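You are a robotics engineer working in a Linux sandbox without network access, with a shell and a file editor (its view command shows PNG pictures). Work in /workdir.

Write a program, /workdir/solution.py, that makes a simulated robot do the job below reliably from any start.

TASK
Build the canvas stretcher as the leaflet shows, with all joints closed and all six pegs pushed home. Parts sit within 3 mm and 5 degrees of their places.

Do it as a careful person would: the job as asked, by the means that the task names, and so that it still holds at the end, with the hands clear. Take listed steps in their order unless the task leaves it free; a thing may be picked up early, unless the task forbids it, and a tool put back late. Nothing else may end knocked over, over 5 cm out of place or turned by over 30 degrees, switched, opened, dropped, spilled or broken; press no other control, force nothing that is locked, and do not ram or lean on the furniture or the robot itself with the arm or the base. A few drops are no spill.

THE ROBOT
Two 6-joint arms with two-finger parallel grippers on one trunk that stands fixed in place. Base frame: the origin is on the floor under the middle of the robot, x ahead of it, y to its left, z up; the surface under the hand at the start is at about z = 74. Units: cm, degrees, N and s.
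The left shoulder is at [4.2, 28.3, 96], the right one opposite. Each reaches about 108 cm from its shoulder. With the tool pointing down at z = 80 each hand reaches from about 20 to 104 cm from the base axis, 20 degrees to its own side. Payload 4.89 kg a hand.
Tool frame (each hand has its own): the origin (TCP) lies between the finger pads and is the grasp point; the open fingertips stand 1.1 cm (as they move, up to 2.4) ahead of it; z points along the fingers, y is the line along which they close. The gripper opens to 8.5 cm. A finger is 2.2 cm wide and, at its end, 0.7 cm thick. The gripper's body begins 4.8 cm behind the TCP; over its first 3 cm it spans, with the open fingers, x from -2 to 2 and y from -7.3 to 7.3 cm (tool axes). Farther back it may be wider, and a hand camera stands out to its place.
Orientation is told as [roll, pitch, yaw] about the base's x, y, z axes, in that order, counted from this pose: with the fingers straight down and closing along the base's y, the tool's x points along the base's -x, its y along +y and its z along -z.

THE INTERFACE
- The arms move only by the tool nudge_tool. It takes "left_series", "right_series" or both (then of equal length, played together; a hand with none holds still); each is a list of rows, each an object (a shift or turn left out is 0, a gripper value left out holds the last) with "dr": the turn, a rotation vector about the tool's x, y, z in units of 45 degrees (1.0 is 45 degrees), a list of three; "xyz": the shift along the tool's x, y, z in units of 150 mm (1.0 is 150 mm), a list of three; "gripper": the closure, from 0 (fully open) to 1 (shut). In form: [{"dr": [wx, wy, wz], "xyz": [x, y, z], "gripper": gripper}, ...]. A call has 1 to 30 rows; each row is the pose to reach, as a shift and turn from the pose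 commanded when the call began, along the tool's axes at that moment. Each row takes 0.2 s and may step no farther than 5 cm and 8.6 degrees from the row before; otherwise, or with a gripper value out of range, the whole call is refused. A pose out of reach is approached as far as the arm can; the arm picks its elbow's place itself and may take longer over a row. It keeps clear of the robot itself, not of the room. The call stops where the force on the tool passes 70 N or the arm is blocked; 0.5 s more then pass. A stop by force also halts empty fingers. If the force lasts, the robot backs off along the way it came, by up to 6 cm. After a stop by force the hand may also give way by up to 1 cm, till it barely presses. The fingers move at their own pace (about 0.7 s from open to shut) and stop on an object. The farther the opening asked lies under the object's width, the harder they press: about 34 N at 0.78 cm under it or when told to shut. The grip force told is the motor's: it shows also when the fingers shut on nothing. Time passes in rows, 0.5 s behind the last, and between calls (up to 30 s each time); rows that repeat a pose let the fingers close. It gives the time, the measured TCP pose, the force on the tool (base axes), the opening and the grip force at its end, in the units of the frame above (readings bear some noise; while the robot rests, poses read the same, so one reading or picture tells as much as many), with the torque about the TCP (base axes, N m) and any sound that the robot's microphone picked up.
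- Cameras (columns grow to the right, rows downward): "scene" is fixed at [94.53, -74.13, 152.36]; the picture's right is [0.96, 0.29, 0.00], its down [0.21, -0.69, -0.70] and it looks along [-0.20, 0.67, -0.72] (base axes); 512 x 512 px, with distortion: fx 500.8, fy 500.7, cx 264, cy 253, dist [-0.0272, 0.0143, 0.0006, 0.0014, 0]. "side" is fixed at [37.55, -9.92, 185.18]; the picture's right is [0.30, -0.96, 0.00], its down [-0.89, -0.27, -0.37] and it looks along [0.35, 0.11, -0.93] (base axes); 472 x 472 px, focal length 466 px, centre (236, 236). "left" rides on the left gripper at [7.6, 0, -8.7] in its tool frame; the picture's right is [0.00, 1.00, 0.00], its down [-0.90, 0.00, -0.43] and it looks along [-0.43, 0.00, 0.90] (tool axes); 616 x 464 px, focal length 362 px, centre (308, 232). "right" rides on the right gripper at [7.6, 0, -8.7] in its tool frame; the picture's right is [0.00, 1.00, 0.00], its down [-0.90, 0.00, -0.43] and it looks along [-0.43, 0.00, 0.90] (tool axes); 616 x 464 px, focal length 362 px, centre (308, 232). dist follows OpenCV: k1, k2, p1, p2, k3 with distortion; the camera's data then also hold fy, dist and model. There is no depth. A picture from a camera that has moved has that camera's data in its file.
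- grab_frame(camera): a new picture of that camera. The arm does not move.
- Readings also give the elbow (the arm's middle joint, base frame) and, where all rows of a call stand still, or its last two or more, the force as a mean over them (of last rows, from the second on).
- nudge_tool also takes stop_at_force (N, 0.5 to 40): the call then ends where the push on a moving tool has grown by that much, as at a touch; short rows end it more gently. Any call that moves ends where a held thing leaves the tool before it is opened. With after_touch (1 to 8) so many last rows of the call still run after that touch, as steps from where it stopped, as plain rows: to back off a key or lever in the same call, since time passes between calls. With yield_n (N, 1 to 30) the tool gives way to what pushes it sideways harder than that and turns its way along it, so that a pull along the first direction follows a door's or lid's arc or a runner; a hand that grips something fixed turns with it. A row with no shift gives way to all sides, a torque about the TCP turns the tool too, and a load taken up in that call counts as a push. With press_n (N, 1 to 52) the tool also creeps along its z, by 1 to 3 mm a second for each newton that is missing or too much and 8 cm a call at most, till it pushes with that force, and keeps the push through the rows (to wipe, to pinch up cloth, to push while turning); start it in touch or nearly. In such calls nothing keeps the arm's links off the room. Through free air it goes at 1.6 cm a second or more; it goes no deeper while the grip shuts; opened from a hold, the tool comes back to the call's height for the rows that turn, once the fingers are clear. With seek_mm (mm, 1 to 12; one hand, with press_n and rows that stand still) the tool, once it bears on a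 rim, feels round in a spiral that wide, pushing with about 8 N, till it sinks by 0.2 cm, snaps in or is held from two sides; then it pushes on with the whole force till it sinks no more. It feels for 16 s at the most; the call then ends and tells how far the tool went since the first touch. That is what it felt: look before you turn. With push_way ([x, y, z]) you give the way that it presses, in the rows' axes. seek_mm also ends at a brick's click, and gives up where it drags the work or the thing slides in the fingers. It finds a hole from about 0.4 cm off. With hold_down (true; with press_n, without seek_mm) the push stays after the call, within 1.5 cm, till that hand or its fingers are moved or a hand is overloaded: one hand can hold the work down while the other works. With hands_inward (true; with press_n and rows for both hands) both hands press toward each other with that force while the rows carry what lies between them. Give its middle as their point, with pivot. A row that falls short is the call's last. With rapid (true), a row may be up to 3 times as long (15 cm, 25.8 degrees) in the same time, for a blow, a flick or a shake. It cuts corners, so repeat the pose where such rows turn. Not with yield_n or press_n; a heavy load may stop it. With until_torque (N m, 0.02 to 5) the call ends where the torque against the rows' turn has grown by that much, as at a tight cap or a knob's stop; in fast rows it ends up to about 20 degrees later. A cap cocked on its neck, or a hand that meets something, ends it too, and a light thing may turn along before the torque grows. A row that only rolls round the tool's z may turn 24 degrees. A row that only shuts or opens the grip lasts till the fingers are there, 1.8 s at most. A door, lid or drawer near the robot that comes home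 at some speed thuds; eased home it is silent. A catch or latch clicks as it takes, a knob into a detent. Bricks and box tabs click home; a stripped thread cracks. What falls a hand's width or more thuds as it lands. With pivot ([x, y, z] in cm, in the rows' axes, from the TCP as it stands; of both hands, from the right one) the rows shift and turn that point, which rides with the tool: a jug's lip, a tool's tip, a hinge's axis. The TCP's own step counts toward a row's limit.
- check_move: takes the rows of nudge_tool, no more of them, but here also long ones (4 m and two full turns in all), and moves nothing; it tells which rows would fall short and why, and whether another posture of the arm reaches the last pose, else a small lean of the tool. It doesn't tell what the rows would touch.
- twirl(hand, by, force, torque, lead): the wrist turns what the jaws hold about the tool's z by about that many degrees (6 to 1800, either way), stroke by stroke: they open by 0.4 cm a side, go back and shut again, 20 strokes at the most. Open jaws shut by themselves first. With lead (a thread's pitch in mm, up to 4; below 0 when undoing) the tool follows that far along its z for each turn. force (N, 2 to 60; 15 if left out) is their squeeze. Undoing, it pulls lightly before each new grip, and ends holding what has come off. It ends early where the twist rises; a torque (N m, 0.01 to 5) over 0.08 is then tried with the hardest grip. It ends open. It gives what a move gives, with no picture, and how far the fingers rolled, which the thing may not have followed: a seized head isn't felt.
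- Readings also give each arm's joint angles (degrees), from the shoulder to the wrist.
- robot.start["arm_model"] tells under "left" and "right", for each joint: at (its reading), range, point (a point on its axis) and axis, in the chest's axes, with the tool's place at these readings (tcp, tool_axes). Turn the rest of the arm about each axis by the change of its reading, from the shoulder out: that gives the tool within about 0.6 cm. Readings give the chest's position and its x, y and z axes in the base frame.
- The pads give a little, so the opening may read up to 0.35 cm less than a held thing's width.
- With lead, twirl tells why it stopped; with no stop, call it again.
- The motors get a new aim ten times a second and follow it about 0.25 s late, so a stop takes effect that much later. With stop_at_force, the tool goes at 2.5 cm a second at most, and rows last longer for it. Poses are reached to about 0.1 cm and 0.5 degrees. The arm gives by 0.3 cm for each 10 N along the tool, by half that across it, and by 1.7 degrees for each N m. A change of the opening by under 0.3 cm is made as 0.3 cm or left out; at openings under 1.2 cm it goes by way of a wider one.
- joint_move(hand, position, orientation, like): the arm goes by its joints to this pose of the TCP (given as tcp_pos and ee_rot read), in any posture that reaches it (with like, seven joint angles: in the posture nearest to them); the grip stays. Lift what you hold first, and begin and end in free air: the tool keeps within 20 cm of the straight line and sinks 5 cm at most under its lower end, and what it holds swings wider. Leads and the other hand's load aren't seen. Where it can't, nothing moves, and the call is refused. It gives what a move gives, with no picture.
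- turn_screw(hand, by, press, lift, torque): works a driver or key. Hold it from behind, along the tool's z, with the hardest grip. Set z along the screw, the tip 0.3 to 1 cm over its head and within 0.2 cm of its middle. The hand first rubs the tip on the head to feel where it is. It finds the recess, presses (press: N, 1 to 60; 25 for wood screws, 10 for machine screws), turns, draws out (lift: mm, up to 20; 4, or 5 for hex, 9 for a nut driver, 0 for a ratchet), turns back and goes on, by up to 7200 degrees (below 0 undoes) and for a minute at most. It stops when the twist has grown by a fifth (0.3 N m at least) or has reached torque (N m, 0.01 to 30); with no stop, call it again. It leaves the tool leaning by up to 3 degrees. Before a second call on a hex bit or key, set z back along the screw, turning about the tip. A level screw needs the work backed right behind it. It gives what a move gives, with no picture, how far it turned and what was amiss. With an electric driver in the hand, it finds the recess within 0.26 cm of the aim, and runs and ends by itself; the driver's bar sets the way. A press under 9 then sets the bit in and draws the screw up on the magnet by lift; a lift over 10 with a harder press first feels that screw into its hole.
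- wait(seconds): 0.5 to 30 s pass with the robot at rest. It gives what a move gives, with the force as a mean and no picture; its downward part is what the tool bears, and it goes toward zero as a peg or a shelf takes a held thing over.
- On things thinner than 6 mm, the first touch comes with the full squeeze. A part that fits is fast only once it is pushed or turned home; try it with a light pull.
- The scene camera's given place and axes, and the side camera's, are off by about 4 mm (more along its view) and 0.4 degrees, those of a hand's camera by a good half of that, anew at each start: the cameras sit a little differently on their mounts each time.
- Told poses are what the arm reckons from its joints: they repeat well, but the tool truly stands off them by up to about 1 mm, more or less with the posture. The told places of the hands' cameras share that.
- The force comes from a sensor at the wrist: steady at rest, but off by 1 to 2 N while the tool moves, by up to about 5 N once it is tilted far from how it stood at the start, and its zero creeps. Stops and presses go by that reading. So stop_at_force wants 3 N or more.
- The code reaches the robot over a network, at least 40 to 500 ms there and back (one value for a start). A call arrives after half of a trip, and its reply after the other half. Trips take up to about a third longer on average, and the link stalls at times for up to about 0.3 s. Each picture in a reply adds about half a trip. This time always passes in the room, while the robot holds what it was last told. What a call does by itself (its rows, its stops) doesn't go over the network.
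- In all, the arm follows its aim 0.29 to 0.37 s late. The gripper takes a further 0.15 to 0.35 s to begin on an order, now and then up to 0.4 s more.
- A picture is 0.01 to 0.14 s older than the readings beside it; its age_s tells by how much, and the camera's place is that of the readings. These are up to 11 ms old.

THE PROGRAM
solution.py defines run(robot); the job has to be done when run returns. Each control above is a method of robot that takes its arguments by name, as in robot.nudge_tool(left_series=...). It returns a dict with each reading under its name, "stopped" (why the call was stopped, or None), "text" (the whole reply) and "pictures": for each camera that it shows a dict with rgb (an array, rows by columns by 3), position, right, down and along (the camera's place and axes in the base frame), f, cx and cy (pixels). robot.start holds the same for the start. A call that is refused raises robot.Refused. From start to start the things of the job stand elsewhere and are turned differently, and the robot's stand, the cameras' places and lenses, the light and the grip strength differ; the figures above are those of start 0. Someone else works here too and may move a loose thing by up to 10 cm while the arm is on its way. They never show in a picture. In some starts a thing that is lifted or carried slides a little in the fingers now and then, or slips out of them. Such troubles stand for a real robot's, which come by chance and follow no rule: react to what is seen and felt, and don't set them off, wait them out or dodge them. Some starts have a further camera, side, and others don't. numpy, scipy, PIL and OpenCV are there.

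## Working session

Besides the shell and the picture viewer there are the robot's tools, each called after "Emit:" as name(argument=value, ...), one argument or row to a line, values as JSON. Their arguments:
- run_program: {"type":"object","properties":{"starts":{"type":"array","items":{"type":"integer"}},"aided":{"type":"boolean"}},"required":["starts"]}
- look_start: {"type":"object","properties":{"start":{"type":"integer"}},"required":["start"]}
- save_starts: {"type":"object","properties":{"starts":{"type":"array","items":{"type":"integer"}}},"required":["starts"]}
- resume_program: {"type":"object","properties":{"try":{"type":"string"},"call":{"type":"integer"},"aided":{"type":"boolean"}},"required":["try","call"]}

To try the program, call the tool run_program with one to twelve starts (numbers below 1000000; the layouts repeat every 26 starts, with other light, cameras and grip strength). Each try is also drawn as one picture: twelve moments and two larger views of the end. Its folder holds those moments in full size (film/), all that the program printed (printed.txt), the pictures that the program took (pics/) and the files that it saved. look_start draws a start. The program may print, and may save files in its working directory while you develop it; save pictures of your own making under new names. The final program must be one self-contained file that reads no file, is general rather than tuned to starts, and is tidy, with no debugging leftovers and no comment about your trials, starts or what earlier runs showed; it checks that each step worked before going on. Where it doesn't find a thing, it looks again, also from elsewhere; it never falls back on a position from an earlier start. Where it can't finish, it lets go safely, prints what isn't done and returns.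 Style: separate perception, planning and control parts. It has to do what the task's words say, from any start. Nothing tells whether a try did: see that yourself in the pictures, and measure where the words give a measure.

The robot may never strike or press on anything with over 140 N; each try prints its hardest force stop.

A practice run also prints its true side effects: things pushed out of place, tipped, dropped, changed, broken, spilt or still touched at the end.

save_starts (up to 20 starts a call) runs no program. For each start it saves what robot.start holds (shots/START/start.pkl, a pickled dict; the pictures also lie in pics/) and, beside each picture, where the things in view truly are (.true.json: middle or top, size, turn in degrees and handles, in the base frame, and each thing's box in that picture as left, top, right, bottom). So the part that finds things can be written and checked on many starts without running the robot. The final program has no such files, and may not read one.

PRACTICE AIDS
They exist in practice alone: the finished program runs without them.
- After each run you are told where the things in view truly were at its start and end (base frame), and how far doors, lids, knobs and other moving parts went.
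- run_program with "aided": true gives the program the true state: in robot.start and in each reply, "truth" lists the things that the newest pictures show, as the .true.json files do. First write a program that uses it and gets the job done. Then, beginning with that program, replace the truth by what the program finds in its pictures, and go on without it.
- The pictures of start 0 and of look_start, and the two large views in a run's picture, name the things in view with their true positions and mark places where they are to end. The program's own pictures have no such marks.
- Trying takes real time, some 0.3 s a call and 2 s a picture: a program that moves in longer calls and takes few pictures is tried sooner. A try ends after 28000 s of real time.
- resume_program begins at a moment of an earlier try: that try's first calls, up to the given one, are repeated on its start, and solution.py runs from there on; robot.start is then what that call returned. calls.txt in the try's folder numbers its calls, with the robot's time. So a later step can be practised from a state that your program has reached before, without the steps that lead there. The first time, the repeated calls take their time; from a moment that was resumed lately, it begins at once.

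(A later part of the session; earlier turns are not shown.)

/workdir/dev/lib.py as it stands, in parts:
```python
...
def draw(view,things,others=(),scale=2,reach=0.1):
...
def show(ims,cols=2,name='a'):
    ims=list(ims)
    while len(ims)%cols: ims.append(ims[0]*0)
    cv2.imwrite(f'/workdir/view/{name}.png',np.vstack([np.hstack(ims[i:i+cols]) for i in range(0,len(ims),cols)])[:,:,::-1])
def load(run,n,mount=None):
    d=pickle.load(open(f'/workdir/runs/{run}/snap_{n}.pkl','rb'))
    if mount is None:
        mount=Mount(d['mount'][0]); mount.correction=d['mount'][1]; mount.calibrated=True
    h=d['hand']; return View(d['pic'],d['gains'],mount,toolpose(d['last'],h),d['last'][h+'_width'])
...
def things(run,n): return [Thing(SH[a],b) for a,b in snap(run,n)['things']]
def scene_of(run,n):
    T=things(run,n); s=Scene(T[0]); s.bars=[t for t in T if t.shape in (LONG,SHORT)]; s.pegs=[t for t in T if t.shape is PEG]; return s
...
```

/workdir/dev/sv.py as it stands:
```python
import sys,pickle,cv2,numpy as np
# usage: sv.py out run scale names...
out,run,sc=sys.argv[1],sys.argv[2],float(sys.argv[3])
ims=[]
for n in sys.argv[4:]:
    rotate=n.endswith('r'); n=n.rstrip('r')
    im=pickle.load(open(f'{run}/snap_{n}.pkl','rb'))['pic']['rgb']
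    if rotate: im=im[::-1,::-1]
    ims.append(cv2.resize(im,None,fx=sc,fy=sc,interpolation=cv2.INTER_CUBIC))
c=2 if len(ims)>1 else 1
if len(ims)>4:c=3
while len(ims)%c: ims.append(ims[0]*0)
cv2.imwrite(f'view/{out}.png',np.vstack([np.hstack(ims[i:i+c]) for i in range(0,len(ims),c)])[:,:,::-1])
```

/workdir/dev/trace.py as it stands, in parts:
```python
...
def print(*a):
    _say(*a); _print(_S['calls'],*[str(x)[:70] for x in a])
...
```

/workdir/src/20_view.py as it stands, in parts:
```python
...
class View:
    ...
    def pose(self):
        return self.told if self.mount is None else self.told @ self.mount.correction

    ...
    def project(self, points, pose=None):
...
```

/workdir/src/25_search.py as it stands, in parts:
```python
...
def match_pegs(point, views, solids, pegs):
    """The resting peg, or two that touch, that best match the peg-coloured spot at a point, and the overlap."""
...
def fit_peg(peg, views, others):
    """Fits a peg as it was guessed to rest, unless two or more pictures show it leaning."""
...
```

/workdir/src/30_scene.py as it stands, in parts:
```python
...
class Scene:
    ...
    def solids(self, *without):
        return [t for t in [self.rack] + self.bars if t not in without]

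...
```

View /workdir/view/a.png

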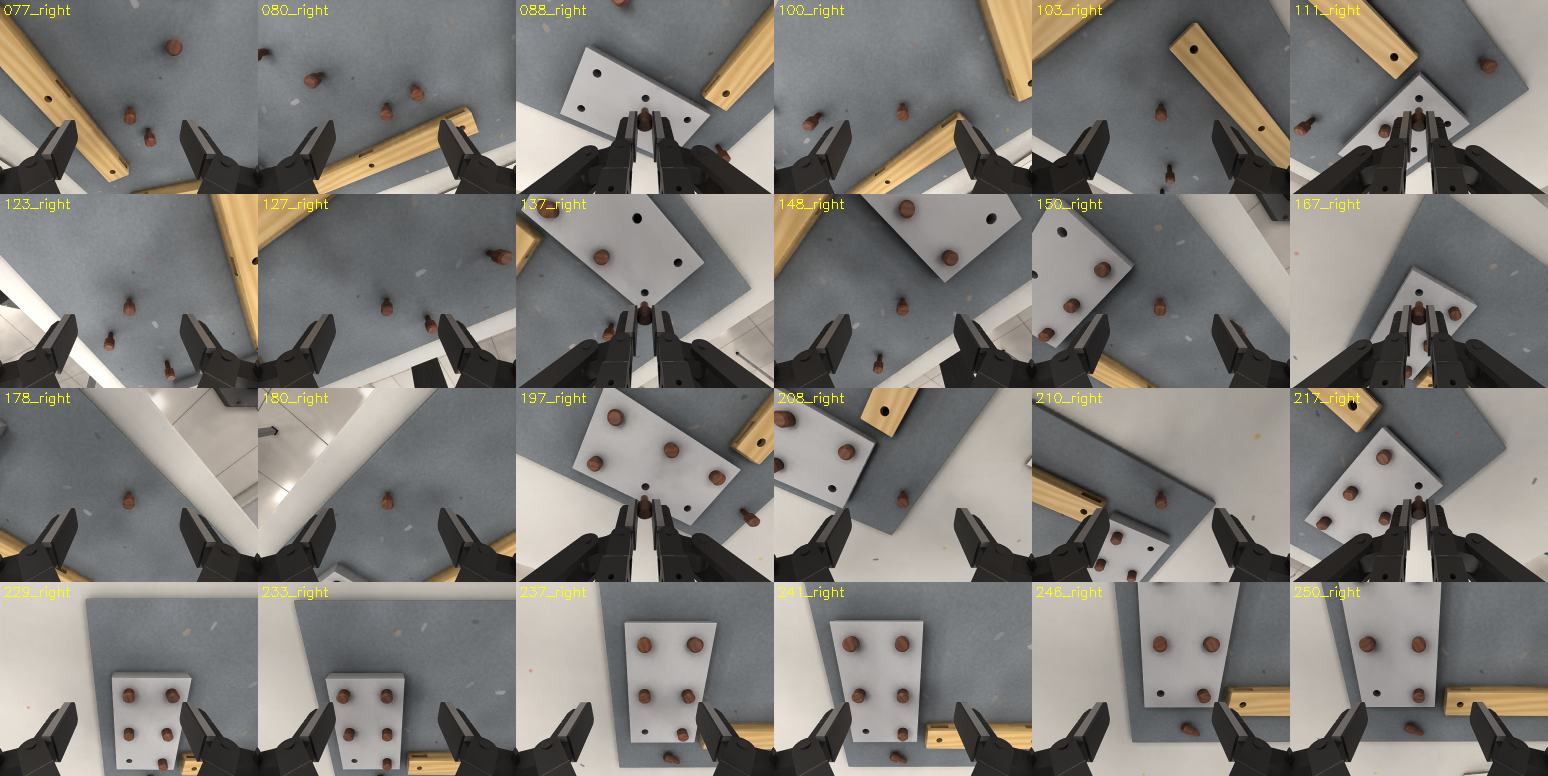

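```bash
cd /workdir; python dev/sv.py a runs/025_start107 0.85 110 121 132 143; cat src/20_view.py
```

```text
# ======================================================================================
# Perception: pictures, and models fitted to their edges
# ======================================================================================

def white_balance(rgb):
    """Channel gains that make the bright, nearly grey parts of a picture (table, wall) grey."""
    pixels = cv2.blur(rgb.astype(np.float32), (5, 5)).reshape(-1, 3) + 1
    usable = pixels[pixels.max(1) < 252] if (pixels.max(1) < 252).any() else pixels
    grey = np.median(usable[usable[:, 1] >= np.percentile(usable[:, 1], 65)], axis=0)
    return (grey[1] / grey).astype(np.float32)


def told_camera_pose(picture):
    left, _, right = np.linalg.svd(np.c_[picture["right"], picture["down"], picture["along"]])
    return make_pose(picture["position"], left @ right)


class View:
    """One picture with its camera. A hand camera comes with its Mount, tool pose and opening."""

    def __init__(self, picture, gains, mount=None, tool=None, opening=None):
        self.rgb = picture["rgb"].astype(np.float32) * gains
        self.told = told_camera_pose(picture) if mount is None else tool @ mount.told
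        self.mount, self.tool = mount, tool
        self.focal = np.array([picture["f"], picture.get("fy") or picture["f"]], float)
        self.centre = np.array([picture["cx"], picture["cy"]], float) - 0.5
        self.dist = None if picture.get("dist") is None else np.array(picture["dist"], float)
        self.size = np.array(self.rgb.shape[1::-1])
        red, green, blue = np.moveaxis(self.rgb, 2, 0)
        soft = np.log(cv2.GaussianBlur(self.rgb, (0, 0), 0.7) + 4)
        redness, yellowness = soft[..., 0] - soft[..., 1], soft[..., 1] - soft[..., 2]
        ruddy = redness - 0.5 * np.maximum(yellowness, 0)
        self.channels = {"warm": red - blue, "light": np.ascontiguousarray(green), "ruddy": 100 * ruddy}
        self.wood = (soft[..., 0] > np.log(30)) & (yellowness > 0.17) & (redness > 0.05) & (redness < 0.8 * yellowness)
        self.brown = (soft[..., 0] > np.log(20)) & (ruddy > 0.09) & ~self.wood
        self.open = np.ones(self.rgb.shape[:2], np.uint8)
        if mount is not None:
            self._mask_fingers(opening)

    @property
    def pose(self):
        return self.told if self.mount is None else self.told @ self.mount.correction

    def _mask_fingers(self, opening):
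        for half, y0, y1, z0, z1 in finger_boxes(opening):
            for side in (-1, 1):
                corners = np.array(list(itertools.product((-half, half), (side * y0, side * y1), (z0, z1))))
                pixels = np.clip(self.project(carry(self.tool, corners)), -3000, 3000).astype(np.int32)
                cv2.fillConvexPoly(self.open, cv2.convexHull(pixels), 0)
        margin = 7 if self.mount.calibrated else 25
        self.open = cv2.erode(self.open, np.ones((margin, margin), np.uint8))

    def project(self, points, pose=None):
        pose = self.pose if pose is None else pose
        local = (np.asarray(points, float) - pose[:3, 3]) @ pose[:3, :3]
        flat = local[..., :2] / np.maximum(local[..., 2:], 0.5)
        if self.dist is not None:
            k1, k2, p1, p2, k3 = self.dist
            x, y = np.moveaxis(np.clip(flat, -1.2, 1.2), -1, 0)
            r2 = x * x + y * y
            gain = 1 + r2 * (k1 + r2 * (k2 + r2 * k3))
            flat = np.stack([x * gain + 2 * p1 * x * y + p2 * (r2 + 2 * x * x),
                             y * gain + 2 * p2 * x * y + p1 * (r2 + 2 * y * y)], -1)
        return flat * self.focal + self.centre

    def rays(self, pixels):
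        """Directions through pixels, scaled to unit depth."""
        flat = (np.asarray(pixels, float).reshape(-1, 2) - self.centre) / self.focal
        if self.dist is not None:
            flat = cv2.undistortPoints(flat[:, None], np.eye(3), self.dist)[:, 0]
        return np.c_[flat, np.ones(len(flat))] @ self.pose[:3, :3].T

    def on_plane(self, pixels, height):
        rays, origin = self.rays(pixels), self.pose[:3, 3]
        return origin + rays * ((height - origin[2]) / np.minimum(rays[:, 2], -1e-3))[:, None]

    def depth(self, points):
        return (np.asarray(points, float) - self.pose[:3, 3]) @ self.pose[:3, 2]

    def sample(self, image, pixels, border=cv2.BORDER_REPLICATE):
        pixels = np.asarray(pixels, np.float32)
        grid = pixels if pixels.ndim == 3 else pixels.reshape(-1, 1, 2)
        if grid.size == 0:
            return np.zeros(pixels.shape[:-1], np.float32)
        values = cv2.remap(image.astype(np.float32, copy=False), grid, None, cv2.INTER_LINEAR, borderMode=border)
        return values.reshape(pixels.shape[:-1] + image.shape[2:])

    def shows(self, pixels):
        """Which pixels are inside the picture and not covered by the fingers."""
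        index = np.round(np.clip(pixels, -1, self.size)).astype(int)
        inside = np.all((index >= 1) & (index < self.size - 1), axis=-1)
        index = np.clip(index, 0, self.size - 1)
        return inside & (self.open[index[..., 1], index[..., 0]] > 0)

    def unhidden(self, points, things):
        """Which points are in sight, with none of the things in front of them."""
        origin = self.pose[:3, 3]
        seen = self.shows(self.project(points)) & (self.depth(points) > 2)
        limit = 1 - 0.1 / np.linalg.norm(points - origin, axis=1)
        for thing in things:
            seen &= thing.ray_entry(origin, points - origin) > limit
        return seen


class Mount:
    """Where a hand camera sits: as the robot tells it, and the measured correction to that."""

    def __init__(self, told):
        self.told = told
        self.correction = np.eye(4)
        self.calibrated = False


def image_normals(view, points, tangents, outwards):
    """Pixels of edge points and the unit normals there that point off the body."""
    pixels = view.project(points)
    along = unit(view.project(points + 0.05 * tangents) - pixels)
    normals = np.c_[along[:, 1], -along[:, 0]]
    sign = np.sum(normals * (view.project(points + 0.05 * outwards) - pixels), axis=1)
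    return pixels, normals * np.where(sign < 0, -1, 1)[:, None]


def box_outline(view, thing, others, sharp=False):
    """A bar's outline where no wood lies beside it, or the rim of the rack's top.

    `sharp` leaves out the shaded lower edges and the bevelled tips of tenons.
    """
    points, tangents, first, second = np.moveaxis(thing.shape.edges, 1, 0)
    axes, origin = thing.pose[:3, :3], view.pose[:3, 3]
    sight = unit(carry(inverse(thing.pose), origin) - points)
    a, b = np.sum(sight * first, 1), np.sum(sight * second, 1)
    keep = (points[:, 2] > -1e-6) if thing.shape is RACK else (a > 0) != (b > 0)
    if sharp and thing.shape is not RACK:
        keep &= (np.maximum(first @ axes[2], second @ axes[2]) > 0.5) & (np.abs(tangents @ axes[2]) < 0.7)
        keep &= (np.abs(points[:, 0]) < TENON_TIP - 0.3) | (thing.shape is LONG)
    outwards = np.where((a > 0)[:, None], first * np.abs(b)[:, None] + second * a[:, None],
                        second * np.abs(a)[:, None] + first * b[:, None])
    if thing.shape is RACK:
        outwards = (first + second) * (1, 1, 0)
    points, world = points[keep], carry(thing.pose, points[keep])
    pixels, normals = image_normals(view, world, tangents[keep] @ axes.T, unit(outwards[keep]) @ axes.T)
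    keep = view.unhidden(world, [thing] + others)
    if thing.shape is not RACK:
        for offset in (1.5, 4.0):
            rays = view.rays(pixels + offset * normals)
            for other in [thing] + [o for o in others if o.shape is not RACK]:
                keep &= np.isinf(other.ray_entry(origin, rays))
    return points[keep], pixels[keep], normals[keep]


def hole_outline(view, thing, others):
    """The rims of a thing's holes, with normals that point into the hole."""
    ring = circle(1.0, 0.0, 12)
    points = np.concatenate([hole[:3] + hole[3] * ring for hole in thing.shape.holes])
    radial = np.tile(ring, (len(thing.shape.holes), 1)) @ thing.pose[:3, :3].T
    world = carry(thing.pose, points)
    pixels, normals = image_normals(view, world, np.cross(thing.pose[:3, 2], radial), -radial)
    keep = view.unhidden(world, [thing] + others)
    return points[keep], pixels[keep], normals[keep]


PEG_HEAD_RINGS = np.r_[circle(0.5, PEG_LENGTH, 48), circle(PEG_RADIUS, PEG_LENGTH - 0.15, 48),
                       circle(PEG_RADIUS, PEG_LENGTH - PEG_HEAD, 48)]
PEG_SHANK_RINGS = np.r_[circle(SHANK_RADIUS, PEG_LENGTH - PEG_HEAD, 48), circle(SHANK_RADIUS, 0.3, 48),
                        circle(0.24, 0.0, 48)]


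def peg_hulls(view, pose):
    """The convex outlines of head and shank, each as (model points, pixels), counterclockwise."""
    hulls = []
    for rings in (PEG_HEAD_RINGS, PEG_SHANK_RINGS):
        pixels = view.project(carry(pose, rings))
        order = ConvexHull(pixels, qhull_options="QJ").vertices
        hulls.append((rings[order], pixels[order]))
    return hulls


def peg_outline(view, thing, others):
    """A peg's outline: those of head and shank, less what lies within the other."""
    hulls, rows = peg_hulls(view, thing.pose), []
    for (model, pixels), (_, neighbour) in zip(hulls, hulls[::-1]):
        model, pixels = np.r_[model, model[:1]], np.r_[pixels, pixels[:1]]
        arc = np.r_[0, np.cumsum(np.linalg.norm(np.diff(pixels, axis=0), axis=1))]
        at = (np.arange(28) + 0.5) * arc[-1] / 28
        index = np.clip(np.searchsorted(arc, at) - 1, 0, len(arc) - 2)
        share = ((at - arc[index]) / np.maximum(arc[index + 1] - arc[index], 1e-9))[:, None]
        points = model[index] * (1 - share) + model[index + 1] * share
        along = unit(pixels[index + 1] - pixels[index])
        normals = np.c_[along[:, 1], -along[:, 0]]
        at = view.project(carry(thing.pose, points))
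        clear = np.array([cv2.pointPolygonTest(neighbour.astype(np.float32), tuple(p), True) < -1.0
                          for p in at + 1.5 * normals])
        clear &= view.unhidden(carry(thing.pose, points), others)
        rows.append((points[clear], at[clear], normals[clear]))
    return tuple(np.concatenate(column) for column in zip(*rows))


def find_edges(view, channel, pixels, normals, radius, least):
    """Along each normal, the place where the channel falls most steeply, and whether it is clear."""
    steps = np.arange(-np.ceil(radius) - 2, np.ceil(radius) + 2.01, 0.5)
    lines = pixels[:, None] + steps[None, :, None] * normals[:, None]
    side = normals[:, None, ::-1] * (0.8, -0.8)
    profile = sum(view.sample(view.channels[channel], lines + k * side) for k in (-1, 0, 1)) / 3
    fall = -2 * ndimage.gaussian_filter1d(profile, 1.6, axis=1, order=1, mode="nearest")
    usable = view.shows(lines) & (np.abs(steps) <= radius)
    peaks = usable & (fall >= np.roll(fall, 1, 1)) & (fall > np.roll(fall, -1, 1)) & (fall > least)
    best = np.argmax(np.where(peaks, fall * (1 - 0.5 * (steps / radius) ** 2), -1), axis=1)
    best = np.clip(best, 1, len(steps) - 2)
    rows = np.arange(len(pixels))
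    before, at, after = (fall[rows, best + k] for k in (-1, 0, 1))
    offset = steps[best] + 0.25 * (before - after) / np.minimum(before - 2 * at + after, -1e-6)
    found = pixels + np.clip(offset, -radius - 1, radius + 1)[:, None] * normals
    return found, peaks[rows, best] & view.shows(found + 2 * normals) & view.shows(found - 2 * normals)


def match_edges(view, thing, others, reach):
    """Pairs model edge points with picture edges within `reach` cm.

    Returns model points, normals, matched pixels, weights, and how many points were tried.
    """
    scale = view.focal[0] / max(view.depth(thing.middle), 8.0)
    radius = float(np.clip(reach * scale, 1.5, 40))
    if thing.shape is PEG:
        sets = [(peg_outline(view, thing, others), "ruddy", radius, 1.5, 1.0)]
    else:
        channel = "light" if thing.shape is RACK else "warm"
        sets = [(box_outline(view, thing, others, reach <= 0.4), channel, radius, 4.0, 0.5 if thing.shape is RACK else 1.0)]
        if reach <= 0.4 and scale > 6:
            sets.append((hole_outline(view, thing, others), "light", min(radius, 0.3 * scale), 6.0, 1.5))
    rows, tried = [(np.zeros((0, 3)), np.zeros((0, 2)), np.zeros((0, 2)), np.zeros(0))], 0
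    for (points, pixels, normals), channel, within, least, weight in sets:
        if len(points):
            found, good = find_edges(view, channel, pixels, normals, within, least)
            rows.append((points[good], normals[good], found[good], np.full(good.sum(), weight)))
            tried += np.sum(good | (view.shows(pixels + 4 * normals) & view.shows(pixels - 4 * normals)))
    return (*(np.concatenate(column) for column in zip(*rows)), tried)


def robust_solve(residuals, weights, values, spread, floor, rounds=4):
    """Gauss-Newton with Cauchy weights and a zero-mean prior of the given spread on the values."""
    values = values.copy()
    for _ in range(rounds):
        base = residuals(values)
        slopes = np.stack([(residuals(values + 1e-3 * e) - base) / 1e-3 for e in np.eye(len(values))], 1)
        scale = max(1.5 * np.median(np.abs(base)), floor)
        weight = weights / (1 + (base / (1.5 * scale)) ** 2) / (3 * scale) ** 2
        normal = slopes.T @ (weight[:, None] * slopes) + np.diag(1 / spread ** 2)
        values -= np.linalg.solve(normal, slopes.T @ (weight * base) + values / spread ** 2)
    return values


ON_LEVEL = np.array([3.0, 3.0, 0.003, 0.01, 0.01, 20.0])
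ONLY_ACROSS = np.array([0.003, 3.0, 0.003, 0.01, 0.01, 20.0])
ONLY_SHIFTED = np.array([1.0, 1.0, 0.003, 0.01, 0.01, 0.2])
ANY_POSE = np.array([3.0, 3.0, 1.0, 15.0, 5.0, 20.0])
COARSE, FINE = (1.5, 0.8, 0.4, 0.2, 0.1), (0.4, 0.2, 0.1)


def fit_thing(thing, views, others=(), spread=ON_LEVEL, reaches=FINE, riders=()):
    """Fits a thing's pose to its edges in the views, and to those of things that ride with it.

    `spread` tells how freely it may shift along and turn about its own axes. Returns the fitted
    Thing, the share of its visible edge points that lie on picture edges, and their number.
    """
    start, twist = thing.pose, np.zeros(6)
    others = [o for o in others if o is not thing and o not in riders]
    members = [(member.shape, inverse(start) @ member.pose) for member in (thing, *riders)]
    hits = tried = 0
    for reach in reaches:
        group = [Thing(shape, start @ from_twist(twist) @ place) for shape, place in members]
        matches = [(view, place, match_edges(view, member, others + [m for m in group if m is not member], reach))
                   for view in views for member, (_, place) in zip(group, members)]
        tried = sum(match[4] for _, _, match in matches)
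        weights = np.concatenate([match[3] for _, _, match in matches])
        if len(weights) < 6:
            return group[0], 0.0, 0

        def residuals(values):
            pose = start @ from_twist(values)
            return np.concatenate([np.sum((view.project(carry(pose @ place, points)) - found) * normals, axis=1)
                                   for view, place, (points, normals, found, _, _) in matches])

        twist = robust_solve(residuals, weights, twist, np.asarray(spread, float), 0.25)
        hits = int(np.sum(np.abs(residuals(twist)) < 1.0))
    return Thing(thing.shape, start @ from_twist(twist)), hits / max(tried, 1), hits


def calibrate_mount(mount, views, target, others):
    """Finds a hand camera's true place from views of one thing that lies flat, under many wrist turns.

    Returns the refitted thing and the middle view's share of edge points that fit.
    """
    start, values = target.pose, np.zeros(12)
    spread = np.r_[[0.2] * 3, [0.3] * 3, 2.0, 2.0, 0.05, 0.05, 0.05, 10.0]
    others = [o for o in others if o is not target]
    shares = [0.0]
    for reach in (1.2, 0.8, 0.6, 0.4, 0.2, 0.1, 0.1):
        mount.correction = from_twist(values[:6])
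        target = Thing(target.shape, start @ from_twist(values[6:]))
        matches = [(view, match_edges(view, target, others, reach)) for view in views]
        matches = [(view, match) for view, match in matches if match[4] >= 20]
        if len(matches) < 3 or sum(len(match[3]) for _, match in matches) < 60:
            return target, 0.0

        def errors(v):
            correction, pose = from_twist(v[:6]), start @ from_twist(v[6:])
            return [np.sum((view.project(carry(pose, points), view.told @ correction) - found) * normals, axis=1)
                    for view, (points, normals, found, _, _) in matches]

        weights = np.concatenate([match[3] for _, match in matches])
        values = robust_solve(lambda v: np.concatenate(errors(v)), weights, values, spread, 0.3)
        shares = [np.sum(np.abs(e) < 1.5) / match[4] for e, (_, match) in zip(errors(values), matches)]
    mount.correction = from_twist(values[:6])
    return Thing(target.shape, start @ from_twist(values[6:])), float(np.median(shares))
```

View /workdir/view/a.png

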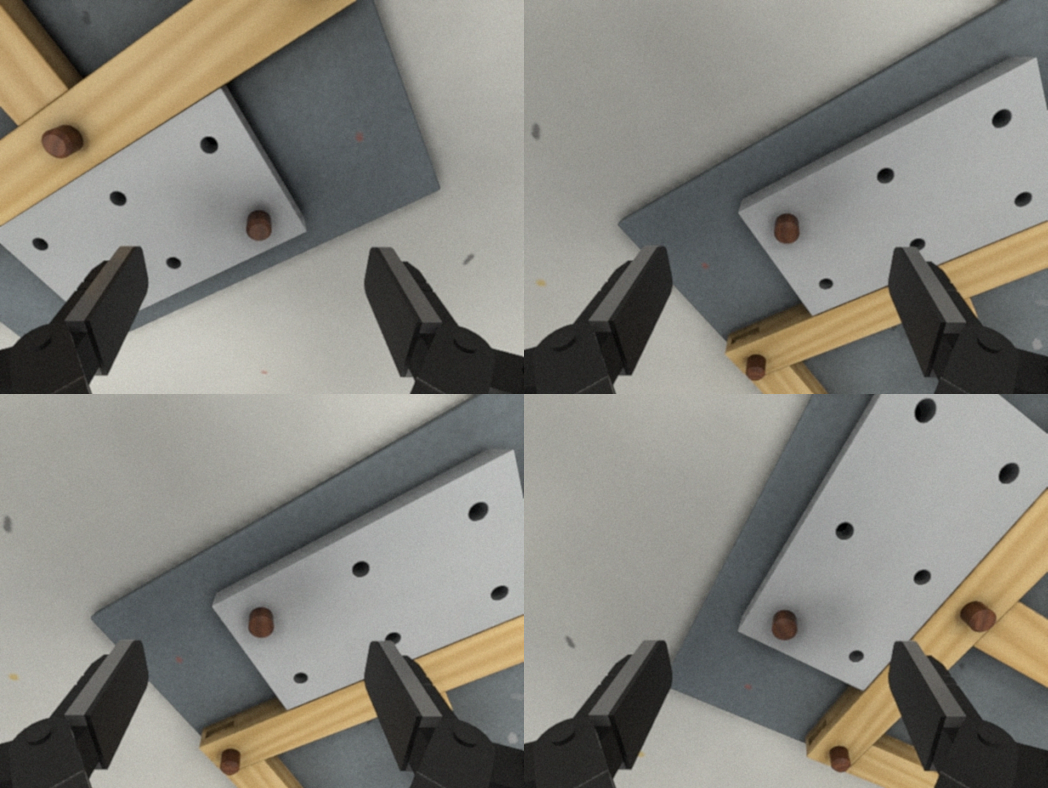

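```bash
cd /workdir; cat src/25_search.py
```

```text
# ======================================================================================
# Perception: searching the pictures for rack, bars and pegs
# ======================================================================================

class Plan:
    """A level grid of cells, for maps made from pictures."""

    def __init__(self, frame, x_range, y_range, cell):
        self.frame, self.cell = frame, cell
        x, y = np.meshgrid(np.arange(*x_range, cell), np.arange(*y_range, cell))
        self.points = carry(frame, np.stack([x, y, np.zeros_like(x)], -1))

    def draw(self, view, image, height):
        """The image as it lies on a level plane, and which cells the view shows."""
        points = self.points * (1, 1, 0) + height * UP
        pixels = view.project(points)
        return view.sample(image, pixels), view.shows(pixels) & (view.depth(points) > 5)

    def stencil(self, radius, yaw):
        """The cells round a middle one, in the axes of a thing turned by yaw against the grid."""
        steps = np.arange(-int(radius / self.cell), int(radius / self.cell) + 1) * self.cell
        x, y = np.meshgrid(steps, steps)
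        return np.stack([x, y, np.zeros_like(x)], -1) @ turn(UP, yaw)

    def pose_at(self, index, height, yaw):
        x, y, _ = self.points.reshape(-1, 3)[index]
        return flat_pose(x, y, height, heading(self.frame[:3, 0]) + yaw)


def correlate(image, kernel):
    return cv2.filter2D(image.astype(np.float32), -1, kernel.astype(np.float32), borderType=cv2.BORDER_CONSTANT)


def find_rack(view):
    """The best match in a view for a light plate with six holes on a dark ground, and its score."""
    plan = Plan(np.eye(4), (0, 115), (-105, 105), 0.45)
    light, shown = plan.draw(view, np.log(view.channels["light"] + 8), RACK_Z)
    best = (-1.0, None)
    for yaw in range(0, 180, 6):
        x, y, _ = np.moveaxis(plan.stencil(11.5, yaw), -1, 0)
        outside = np.maximum(np.abs(x) - 8.0, np.abs(y) - 4.5)
        to_hole = np.min([np.hypot(x - hole[0], y - hole[1]) for hole in RACK.holes], axis=0)
        plate, holes = (outside < -0.4) & (to_hole > 1.0), to_hole < 0.45
        ground = (outside > 0.9) & (outside < 2.2)
        mean = correlate(light, plate / plate.sum())
        spread = np.sqrt(np.maximum(correlate(light ** 2, plate / plate.sum()) - mean ** 2, 0))
        score = np.minimum(mean - correlate(light, ground / ground.sum()),
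                           1.5 * (mean - correlate(light, holes / holes.sum()))) - 2 * spread
        score[correlate(shown, plate / plate.sum()) < 0.97] = -1
        index = int(np.argmax(score))
        if score.flat[index] > best[0]:
            best = (float(score.flat[index]), Thing(RACK, plan.pose_at(index, RACK_Z, yaw)))
    return best


def track_rack(rack, views, others):
    """The rack fitted anew, searched for nearby if it is no longer where it was."""
    views = sorted(views, key=lambda view: np.linalg.norm(view.pose[:3, 3] - rack.middle))[:3]
    fits = [fit_thing(rack, views, others, reaches=COARSE)]
    for score, found in map(find_rack, views) if fits[0][1] < 0.5 else ():
        if score > 0.15 and np.linalg.norm(found.middle - rack.middle) < 15:
            fits.append(fit_thing(Thing(RACK, facing(found, rack.pose[:3, 0])), views, reaches=COARSE))
    best, share, _ = max(fits, key=lambda fit: fit[1])
    return laid_flat(best) if share > 0.3 else rack


def toward_board(rack, view):
    """The rack's pose with its y pointing along the dark board."""
    def darkness(pose):
        pixels = view.project(carry(pose, [(x, y, -1.7) for x in range(-12, 13, 2) for y in range(9, 20)]))
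        shown = view.shows(pixels)
        return -np.median(view.sample(view.channels["light"], pixels[shown])) if shown.any() else -255.0
    return max((rack.pose, rack.pose @ flat_pose(0, 0, 0, 180)), key=darkness)


def vote(plan, views, masks, height, blind=None):
    """For each cell, the share of the views showing it whose mask is set there, and their number."""
    total, count = np.zeros(plan.points.shape[:2]), np.zeros(plan.points.shape[:2])
    for i, (view, mask) in enumerate(zip(views, masks)):
        values, shown = plan.draw(view, mask, height)
        if blind is not None:
            shown &= plan.draw(view, blind[i], height)[0] < 0.5
        total += values * shown
        count += shown
    return total / np.maximum(count, 1), count


def dark_spots(view):
    """How much darker each pixel is than the wood round it."""
    light = np.log(view.channels["light"] + 8)
    return np.clip(cv2.morphologyEx(light, cv2.MORPH_BLACKHAT, np.ones((13, 13), np.uint8)), 0, 0.7)


def find_bars(views, board):
    """Rough places of the two long and three short bars, each with a score near 1 for a clear find."""
    plan = Plan(board.pose, (-36, 36), (-64, 64), 0.3)
    top = BOARD_Z + BAR_THICK - 0.2
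    share, count = vote(plan, views, [v.wood for v in views], top, [v.brown for v in views])
    wood = np.where(count > 0, np.clip(4 * share - 2.6, -1, 1), 0)
    dark, _ = vote(plan, views, [dark_spots(v) for v in views], top)
    allowed = board.distance(plan.points) < 9.0
    bars = []
    for shape, number in ((LONG, 2), (SHORT, 3)):
        kernels = []
        for yaw in range(0, 180, 3):
            cells = plan.stencil(16.5, yaw)
            away = shape.distance(cells)
            inside, border = away < -0.1, (away > 0.3) & (away < 1.1)
            holes = np.min([np.linalg.norm(cells[..., :2] - h[:2], axis=-1) for h in shape.holes], axis=0) < 0.4
            kernels.append((yaw, inside / inside.sum(), border / border.sum(), holes / holes.sum()))
        for _ in range(number):
            best = (-np.inf, None)
            for yaw, inside, border, holes in kernels:
                score = (correlate(wood, inside) - 0.5 * correlate(wood > 0, border)
                         + 0.4 * correlate(dark * (wood != 0), holes))
                index = int(np.argmax(np.where(allowed, score, -np.inf)))
                if score.flat[index] > best[0]:
                    best = (float(score.flat[index]), Thing(shape, plan.pose_at(index, BAR_Z, yaw)))
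            bars.append(best)
            wood[best[1].distance(plan.points * (1, 1, 0) + BAR_Z * UP) < 0.25] = 0
    return bars


def laid_flat(thing):
    """The rack or a bar as it would lie flat on the board."""
    height = RACK_Z if thing.shape is RACK else BAR_Z
    return Thing(thing.shape, flat_pose(*thing.middle[:2], height, heading(thing.pose[:3, 0])))


def fit_loose_bar(bar, views, others, board):
    """Fits a bar as lying flat, unless it is seen to lean over the board's edge or to lie on something."""
    flat = fit_thing(laid_flat(bar), views, others, ON_LEVEL, COARSE)
    x, y, _ = np.abs(carry(inverse(board.pose), flat[0].middle))
    at_edge = x > BOARD_WIDTH / 2 - 1.0 or y > BOARD_LENGTH / 2 - 1.0
    if flat[1] > (0.9 if at_edge else 0.75):
        return flat
    twists = ([(0, 0, -0.3, roll, 0, 0) for roll in (-20, 20)] + [(0, 0, -BOARD_THICK, 0, 0, 0)] if at_edge
              else [(0, 0, 1.0, 0, pitch, 0) for pitch in (-5, 5)] + [(0, 0, BAR_THICK, 0, 0, 0)])
    starts = [bar.pose] + [laid_flat(bar).pose @ from_twist(np.array(twist)) for twist in twists]
    fits = [fit_thing(Thing(bar.shape, start), views, others, ANY_POSE, COARSE) for start in starts]
    for fit in sorted(fits, key=lambda fit: -fit[1]):
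        twist = to_twist(inverse(laid_flat(fit[0]).pose) @ fit[0].pose)
        askew = abs(twist[2]) > 0.3 or abs(twist[3]) > 8 or abs(twist[4]) > 1.5
        sunk = carry(fit[0].pose, bar.shape.corners)[:, 2].min() < (TABLE_Z if at_edge else BOARD_Z) - 0.5
        if not sunk and fit[1] > flat[1] + (0.1 if at_edge else 0.2):
            return fit if askew else flat
    return flat


PEG_SLICES = [PEG_HEAD_RINGS[::4], np.r_[circle(SHANK_RADIUS, 1.6, 8), circle(SHANK_RADIUS, 0.9, 8)],
              np.r_[circle(SHANK_RADIUS, 0.9, 8), circle(SHANK_RADIUS, 0.3, 8), circle(0.24, 0.0, 8)]]


class Patch:
    """The part of a view round one peg-coloured spot."""

    def __init__(self, view, point, solids, pegs):
        self.view = view
        half = int(3.4 * view.focal[0] / view.depth(point))
        self.corner = np.round(view.project(point)).astype(int) - half
        pixels = np.stack(np.meshgrid(*[np.arange(2 * half + 1)] * 2), -1) + self.corner
        self.usable = view.shows(pixels)
        self.behind = np.full(self.usable.shape, np.inf)
        for thing in solids:
            if thing.distance(point) < 6:
                entry = thing.ray_entry(view.pose[:3, 3], view.rays(pixels))
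                self.behind = np.minimum(self.behind, entry.reshape(self.usable.shape))
        for peg in pegs:
            if np.linalg.norm(peg.middle - point) < 9:
                self.usable &= ~ndimage.binary_dilation(self.render(peg.pose), iterations=2)
        labels, _ = ndimage.label((view.sample(view.brown, pixels) > 0.5) & self.usable)
        near = labels[np.linalg.norm(pixels - self.corner - half, axis=-1) < 0.25 * half]
        self.spot = np.isin(labels, near[near > 0])

    def render(self, pose):
        picture = np.zeros(self.usable.shape, bool)
        for rings in PEG_SLICES:
            points, layer = carry(pose, rings), np.zeros(self.usable.shape, np.uint8)
            pixels = np.clip(16 * (self.view.project(points) - self.corner), -1e5, 1e5).astype(np.int32)
            cv2.fillConvexPoly(layer, cv2.convexHull(pixels), 1, shift=4)
            picture |= (layer > 0) & (self.behind > self.view.depth(points.mean(0)) - 0.35)
        return picture & self.usable

    def compare(self, pose):
        """The overlap of a peg at this pose with the spot, and the level shift that centres it."""
        picture = self.render(pose)
        if not picture.any():
            return 0.0, np.zeros(3)
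        middles = [np.argwhere(mask).mean(0)[::-1] + self.corner for mask in (self.spot, picture)]
        seen, drawn = self.view.on_plane(middles, carry(pose, (0, 0, 2.0))[2])
        return self.overlap(picture), seen - drawn

    def overlap(self, picture):
        return (picture & self.spot).sum() / max((picture | self.spot).sum(), 1)

    def cover(self, pose, shifts, taken):
        """For each level shift of a peg, how much of the spot it adds to `taken`, less what it gets wrong."""
        gain = np.where(taken | ~self.usable, 0.0, np.where(self.spot, 1.0, -1.5))
        middle = carry(pose, (0, 0, 2.0))
        offsets = self.view.project(middle + shifts) - self.view.project(middle)
        scores = correlate(gain, self.render(pose)) / self.spot.sum()
        return self.view.sample(scores, offsets + len(gain) // 2, cv2.BORDER_CONSTANT)


def peg_guesses(point, solids):
    """The ways a peg may rest near a place: on its tip, on its head, on its side, or in a hole."""
    floors = {round(top_at(point + 0.9 * level(yaw), solids), 1) for yaw in range(0, 360, 60)}
    for floor in floors:
        place = point * (1, 1, 0) + floor * UP
        yield peg_pose(place + (PEG_LENGTH - PEG_HEAD / 2) * UP, UP)
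        yield peg_pose(place + PEG_HEAD / 2 * UP, -UP)
        for yaw in range(0, 360, 20):
            yield peg_pose(place + PEG_RADIUS * UP + 0.4 * level(yaw), level(yaw))
    for hole in (hole for thing in solids if thing.shape in (RACK, LONG) for hole in thing.holes):
        if np.linalg.norm((hole - point)[:2]) < 1.2:
            for proud in (0.0, 0.5, 1.0):
                yield peg_pose(hole + (proud + PEG_HEAD / 2) * UP, UP)


def match_pair(patches, guesses):
    """The two pegs that together best match a spot, and their overlap with it."""
    shifts = Plan(np.eye(4), (-2.4, 2.5), (-2.4, 2.5), 0.12).points.reshape(-1, 3)

    def ranked(taken):
        scores = [sum(patch.cover(pose, shifts, mask) for patch, mask in zip(patches, taken)) for pose in guesses]
        order = np.argsort([-score.max() for score in scores])
        return [shifted(guesses[i], shifts[np.argmax(scores[i])]) for i in order]

    def beside(pose):
        others = ranked([patch.render(pose) for patch in patches])
        apart = (p for p in others if np.linalg.norm(Thing(PEG, p).head - Thing(PEG, pose).head) > 1.1)
        return next(apart, others[0])

    def overlap(pair):
        return float(np.mean([patch.overlap(patch.render(pair[0]) | patch.render(pair[1])) for patch in patches]))

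    seconds = [beside(first) for first in ranked([np.zeros_like(patch.spot) for patch in patches])[:4]]
    pair = max(((beside(second), second) for second in seconds), key=overlap)
    return overlap(pair), [Thing(PEG, pose) for pose in pair]


def match_pegs(point, views, solids, pegs):
    """The resting peg, or two that touch, that best match the peg-coloured spot at a point, and the overlap."""
    views = [v for v in views if v.unhidden(point[None], solids)[0]]
    patches = [Patch(v, point, solids, pegs) for v in sorted(views, key=lambda v: v.depth(point))[:4]]
    patches = [patch for patch in patches if patch.spot.sum() > 12]
    guesses, best = list(peg_guesses(point, solids)), (0.0, [])
    for pose in guesses if patches else ():
        for _ in range(2):
            pose = shifted(pose, np.median([patch.compare(pose)[1] for patch in patches], axis=0))
        overlap = float(np.mean([patch.compare(pose)[0] for patch in patches]))
        if overlap > best[0]:
            best = (overlap, [Thing(PEG, pose)])
    if 0 < best[0] < 0.65 and np.median([p.render(best[1][0].pose).sum() / p.spot.sum() for p in patches]) < 0.75:
        pair = match_pair(patches, guesses)
        best = pair if pair[0] > best[0] + 0.12 else best
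    return best


def fit_peg(peg, views, others):
    """Fits a peg as it was guessed to rest, unless two or more pictures show it leaning."""
    lying = abs(peg.pose[2, 2]) < 0.5
    spread = (2.0, 0.003, 2.0, 0.01, 20.0, 0.01) if lying else (2.0, 2.0, 0.003, 0.01, 0.01, 0.01)
    resting = fit_thing(peg, views, others, spread, (0.3, 0.15, 0.1))
    if len(views) < 2 or resting[1] > 0.85:
        return resting
    free = fit_thing(resting[0], views, others, (1.0, 1.0, 1.0, 20.0, 20.0, 0.01), (0.4, 0.3, 0.15, 0.1))
    return free if free[1] > resting[1] + 0.1 else resting


def fit_held_peg(peg, view):
    """Fits a peg between the finger pads, where it can only have shifted and turned along them."""
    axis, closing = peg.pose[:3, 2], view.tool[:3, 1]
    side = unit(np.cross(closing, axis))
    start = Thing(PEG, make_pose(peg.pose[:3, 3], np.c_[side, np.cross(axis, side), axis]))
    return fit_thing(start, [view], (), (0.3, 0.05, 0.05, 0.3, 3.0, 0.01), (0.4, 0.2, 0.1))[0]


def find_pegs(views, board, solids):
    """Up to six pegs, from the places where the views agree on peg colour."""
    plan = Plan(board.pose, (-30, 32), (-64, 60), 0.25)
    seeds = []
    for height in np.arange(TABLE_Z + 0.6, RACK_Z + 2.5, 0.55):
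        share, count = vote(plan, views, [v.brown for v in views], height)
        strength = cv2.GaussianBlur(share * count / (count + 0.5), (0, 0), 1.8)
        for row, column in np.argwhere((strength == ndimage.maximum_filter(strength, 7)) & (strength > 0.3)):
            seeds.append((strength[row, column], plan.points[row, column] * (1, 1, 0) + height * UP))
    found, tried = [], []
    for _, seed in sorted(seeds, key=lambda seed: -seed[0]):
        pegs = [peg for _, peg in found]
        if len(tried) < 14 and all(np.linalg.norm((seed - place)[:2]) > 1.2 for place in tried):
            tried.append(seed)
            overlap, matched = match_pegs(seed, views, solids, pegs)
            found += [(overlap, peg) for peg in matched
                      if overlap > 0.45 and all(np.linalg.norm(peg.head - other.head) > 1.0 for other in pegs)]
    return [peg for _, peg in sorted(found, key=lambda pair: -pair[0])[:6]]
```

```bash
cd /workdir/dev; sed -n 30,50p lib.py; cat > /tmp/q.py <<'E'
from lib import *
ims=[]
for n in (110,121,132,143):
    v=load('025_start107',n); sc=scene_of('025_start107',n)
    peg=min(sc.pegs,key=lambda p:np.linalg.norm(p.middle-(85,-40.5,76.4)))
    o,g=match_pegs(peg.head,[v],[sc.board]+sc.solids(),[p for p in sc.pegs if p is not peg])
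    f=fit_peg(g[0],[v],sc.things(peg)); f2=fit_peg(peg,[v],sc.things(peg))
    print(n,round(o,2),g[0].middle,g[0].pose[:3,2],f[1:],f[0].middle,f2[1:],f2[0].middle)
    c=v.project(peg.head).astype(int)
    for t in (f[0],f2[0]): ims.append(draw(v,[t],sc.things(peg),4)[4*c[1]-120:4*c[1]+120,4*c[0]-120:4*c[0]+120])
    ims.append(cv2.resize(np.repeat(np.clip(v.channels['ruddy']*5+60,0,255).astype(np.uint8)[c[1]-30:c[1]+30,c[0]-30:c[0]+30,None],3,2),None,fx=4,fy=4))
    ims.append(cv2.resize(np.repeat((v.brown*255).astype(np.uint8)[c[1]-30:c[1]+30,c[0]-30:c[0]+30,None],3,2),None,fx=4,fy=4))
show(ims,4)
E
PYTHONPATH=.:$PYTHONPATH python /tmp/q.py
```

```text
    g={}
    for p,x,ww in zip(pts,r,w):
        if ww>1.2: k='hole%d'%round(p[0]/10)
        elif abs(p[0])>14.99 or abs(abs(p[0])-8.7)<.005 or abs(abs(p[0])-11.75)<.005: k='end%.1f%s'%(p[0],'T' if p[2]>0 else 'B')
        else: k='y%.1f%s'%(p[1],'T' if p[2]>0 else 'B')
        g.setdefault(k,[]).append(x)
    return ' '.join(f'{k}:{np.median(x):.3f}({len(x)})' for k,x in sorted(g.items()) if len(x)>2)
SH={s.name:s for s in (LONG,SHORT,RACK,PEG)}
def snap(run,n): return pickle.load(open(f'/workdir/runs/{run}/snap_{n}.pkl','rb'))
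def things(run,n): return [Thing(SH[a],b) for a,b in snap(run,n)['things']]
def scene_of(run,n):
    T=things(run,n); s=Scene(T[0]); s.bars=[t for t in T if t.shape in (LONG,SHORT)]; s.pegs=[t for t in T if t.shape is PEG]; return s
def terr(t,truth):
    c=[x for x in truth or () if t.shape.name.split()[0] in x['name']]
    if not c: return ''
    x=min(c,key=lambda x:np.linalg.norm(np.subtract(x['centre'],t.middle))); return f"err {np.round(t.middle-x['centre'],2)} tilt {x['tilt']}"
def survey_views(run,last):
    """views of the survey that ended with snap `last` (no calibration in between)"""
    ns=list(range(last-9,last+1)); d={'left':[],'right':[]}
    for n in ns: d[snap(run,n)['hand']].append(load(run,n))
    return d,[x for n in ns for x in snap(run,n)['truth'] or ()]
110 0.85 [ 85.047 -40.539  76.4  ] [0. 0. 1.] (np.float64(0.4583333333333333), 11) [ 85.074 -40.508  76.4  ] (np.float64(0.4583333333333333), 11) [ 85.074 -40.508  76.4  ]
121 0.87 [ 85.041 -40.523  76.4  ] [0. 0. 1.] (np.float64(0.4583333333333333), 11) [ 85.011 -40.592  76.4  ] (np.float64(0.4583333333333333), 11) [ 85.012 -40.591  76.4  ]
132 0.88 [ 85.029 -40.536  76.4  ] [0. 0. 1.] (np.float64(0.4583333333333333), 11) [ 84.999 -40.581  76.4  ] (np.float64(0.4583333333333333), 11) [ 84.999 -40.58   76.4  ]
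143 0.87 [ 85.059 -40.542  76.4  ] [0. 0. 1.] (np.float64(0.6666666666666666), 16) [ 85.002 -40.585  76.4  ] (np.float64(0.6666666666666666), 16) [ 85.002 -40.585  76.4  ]
```

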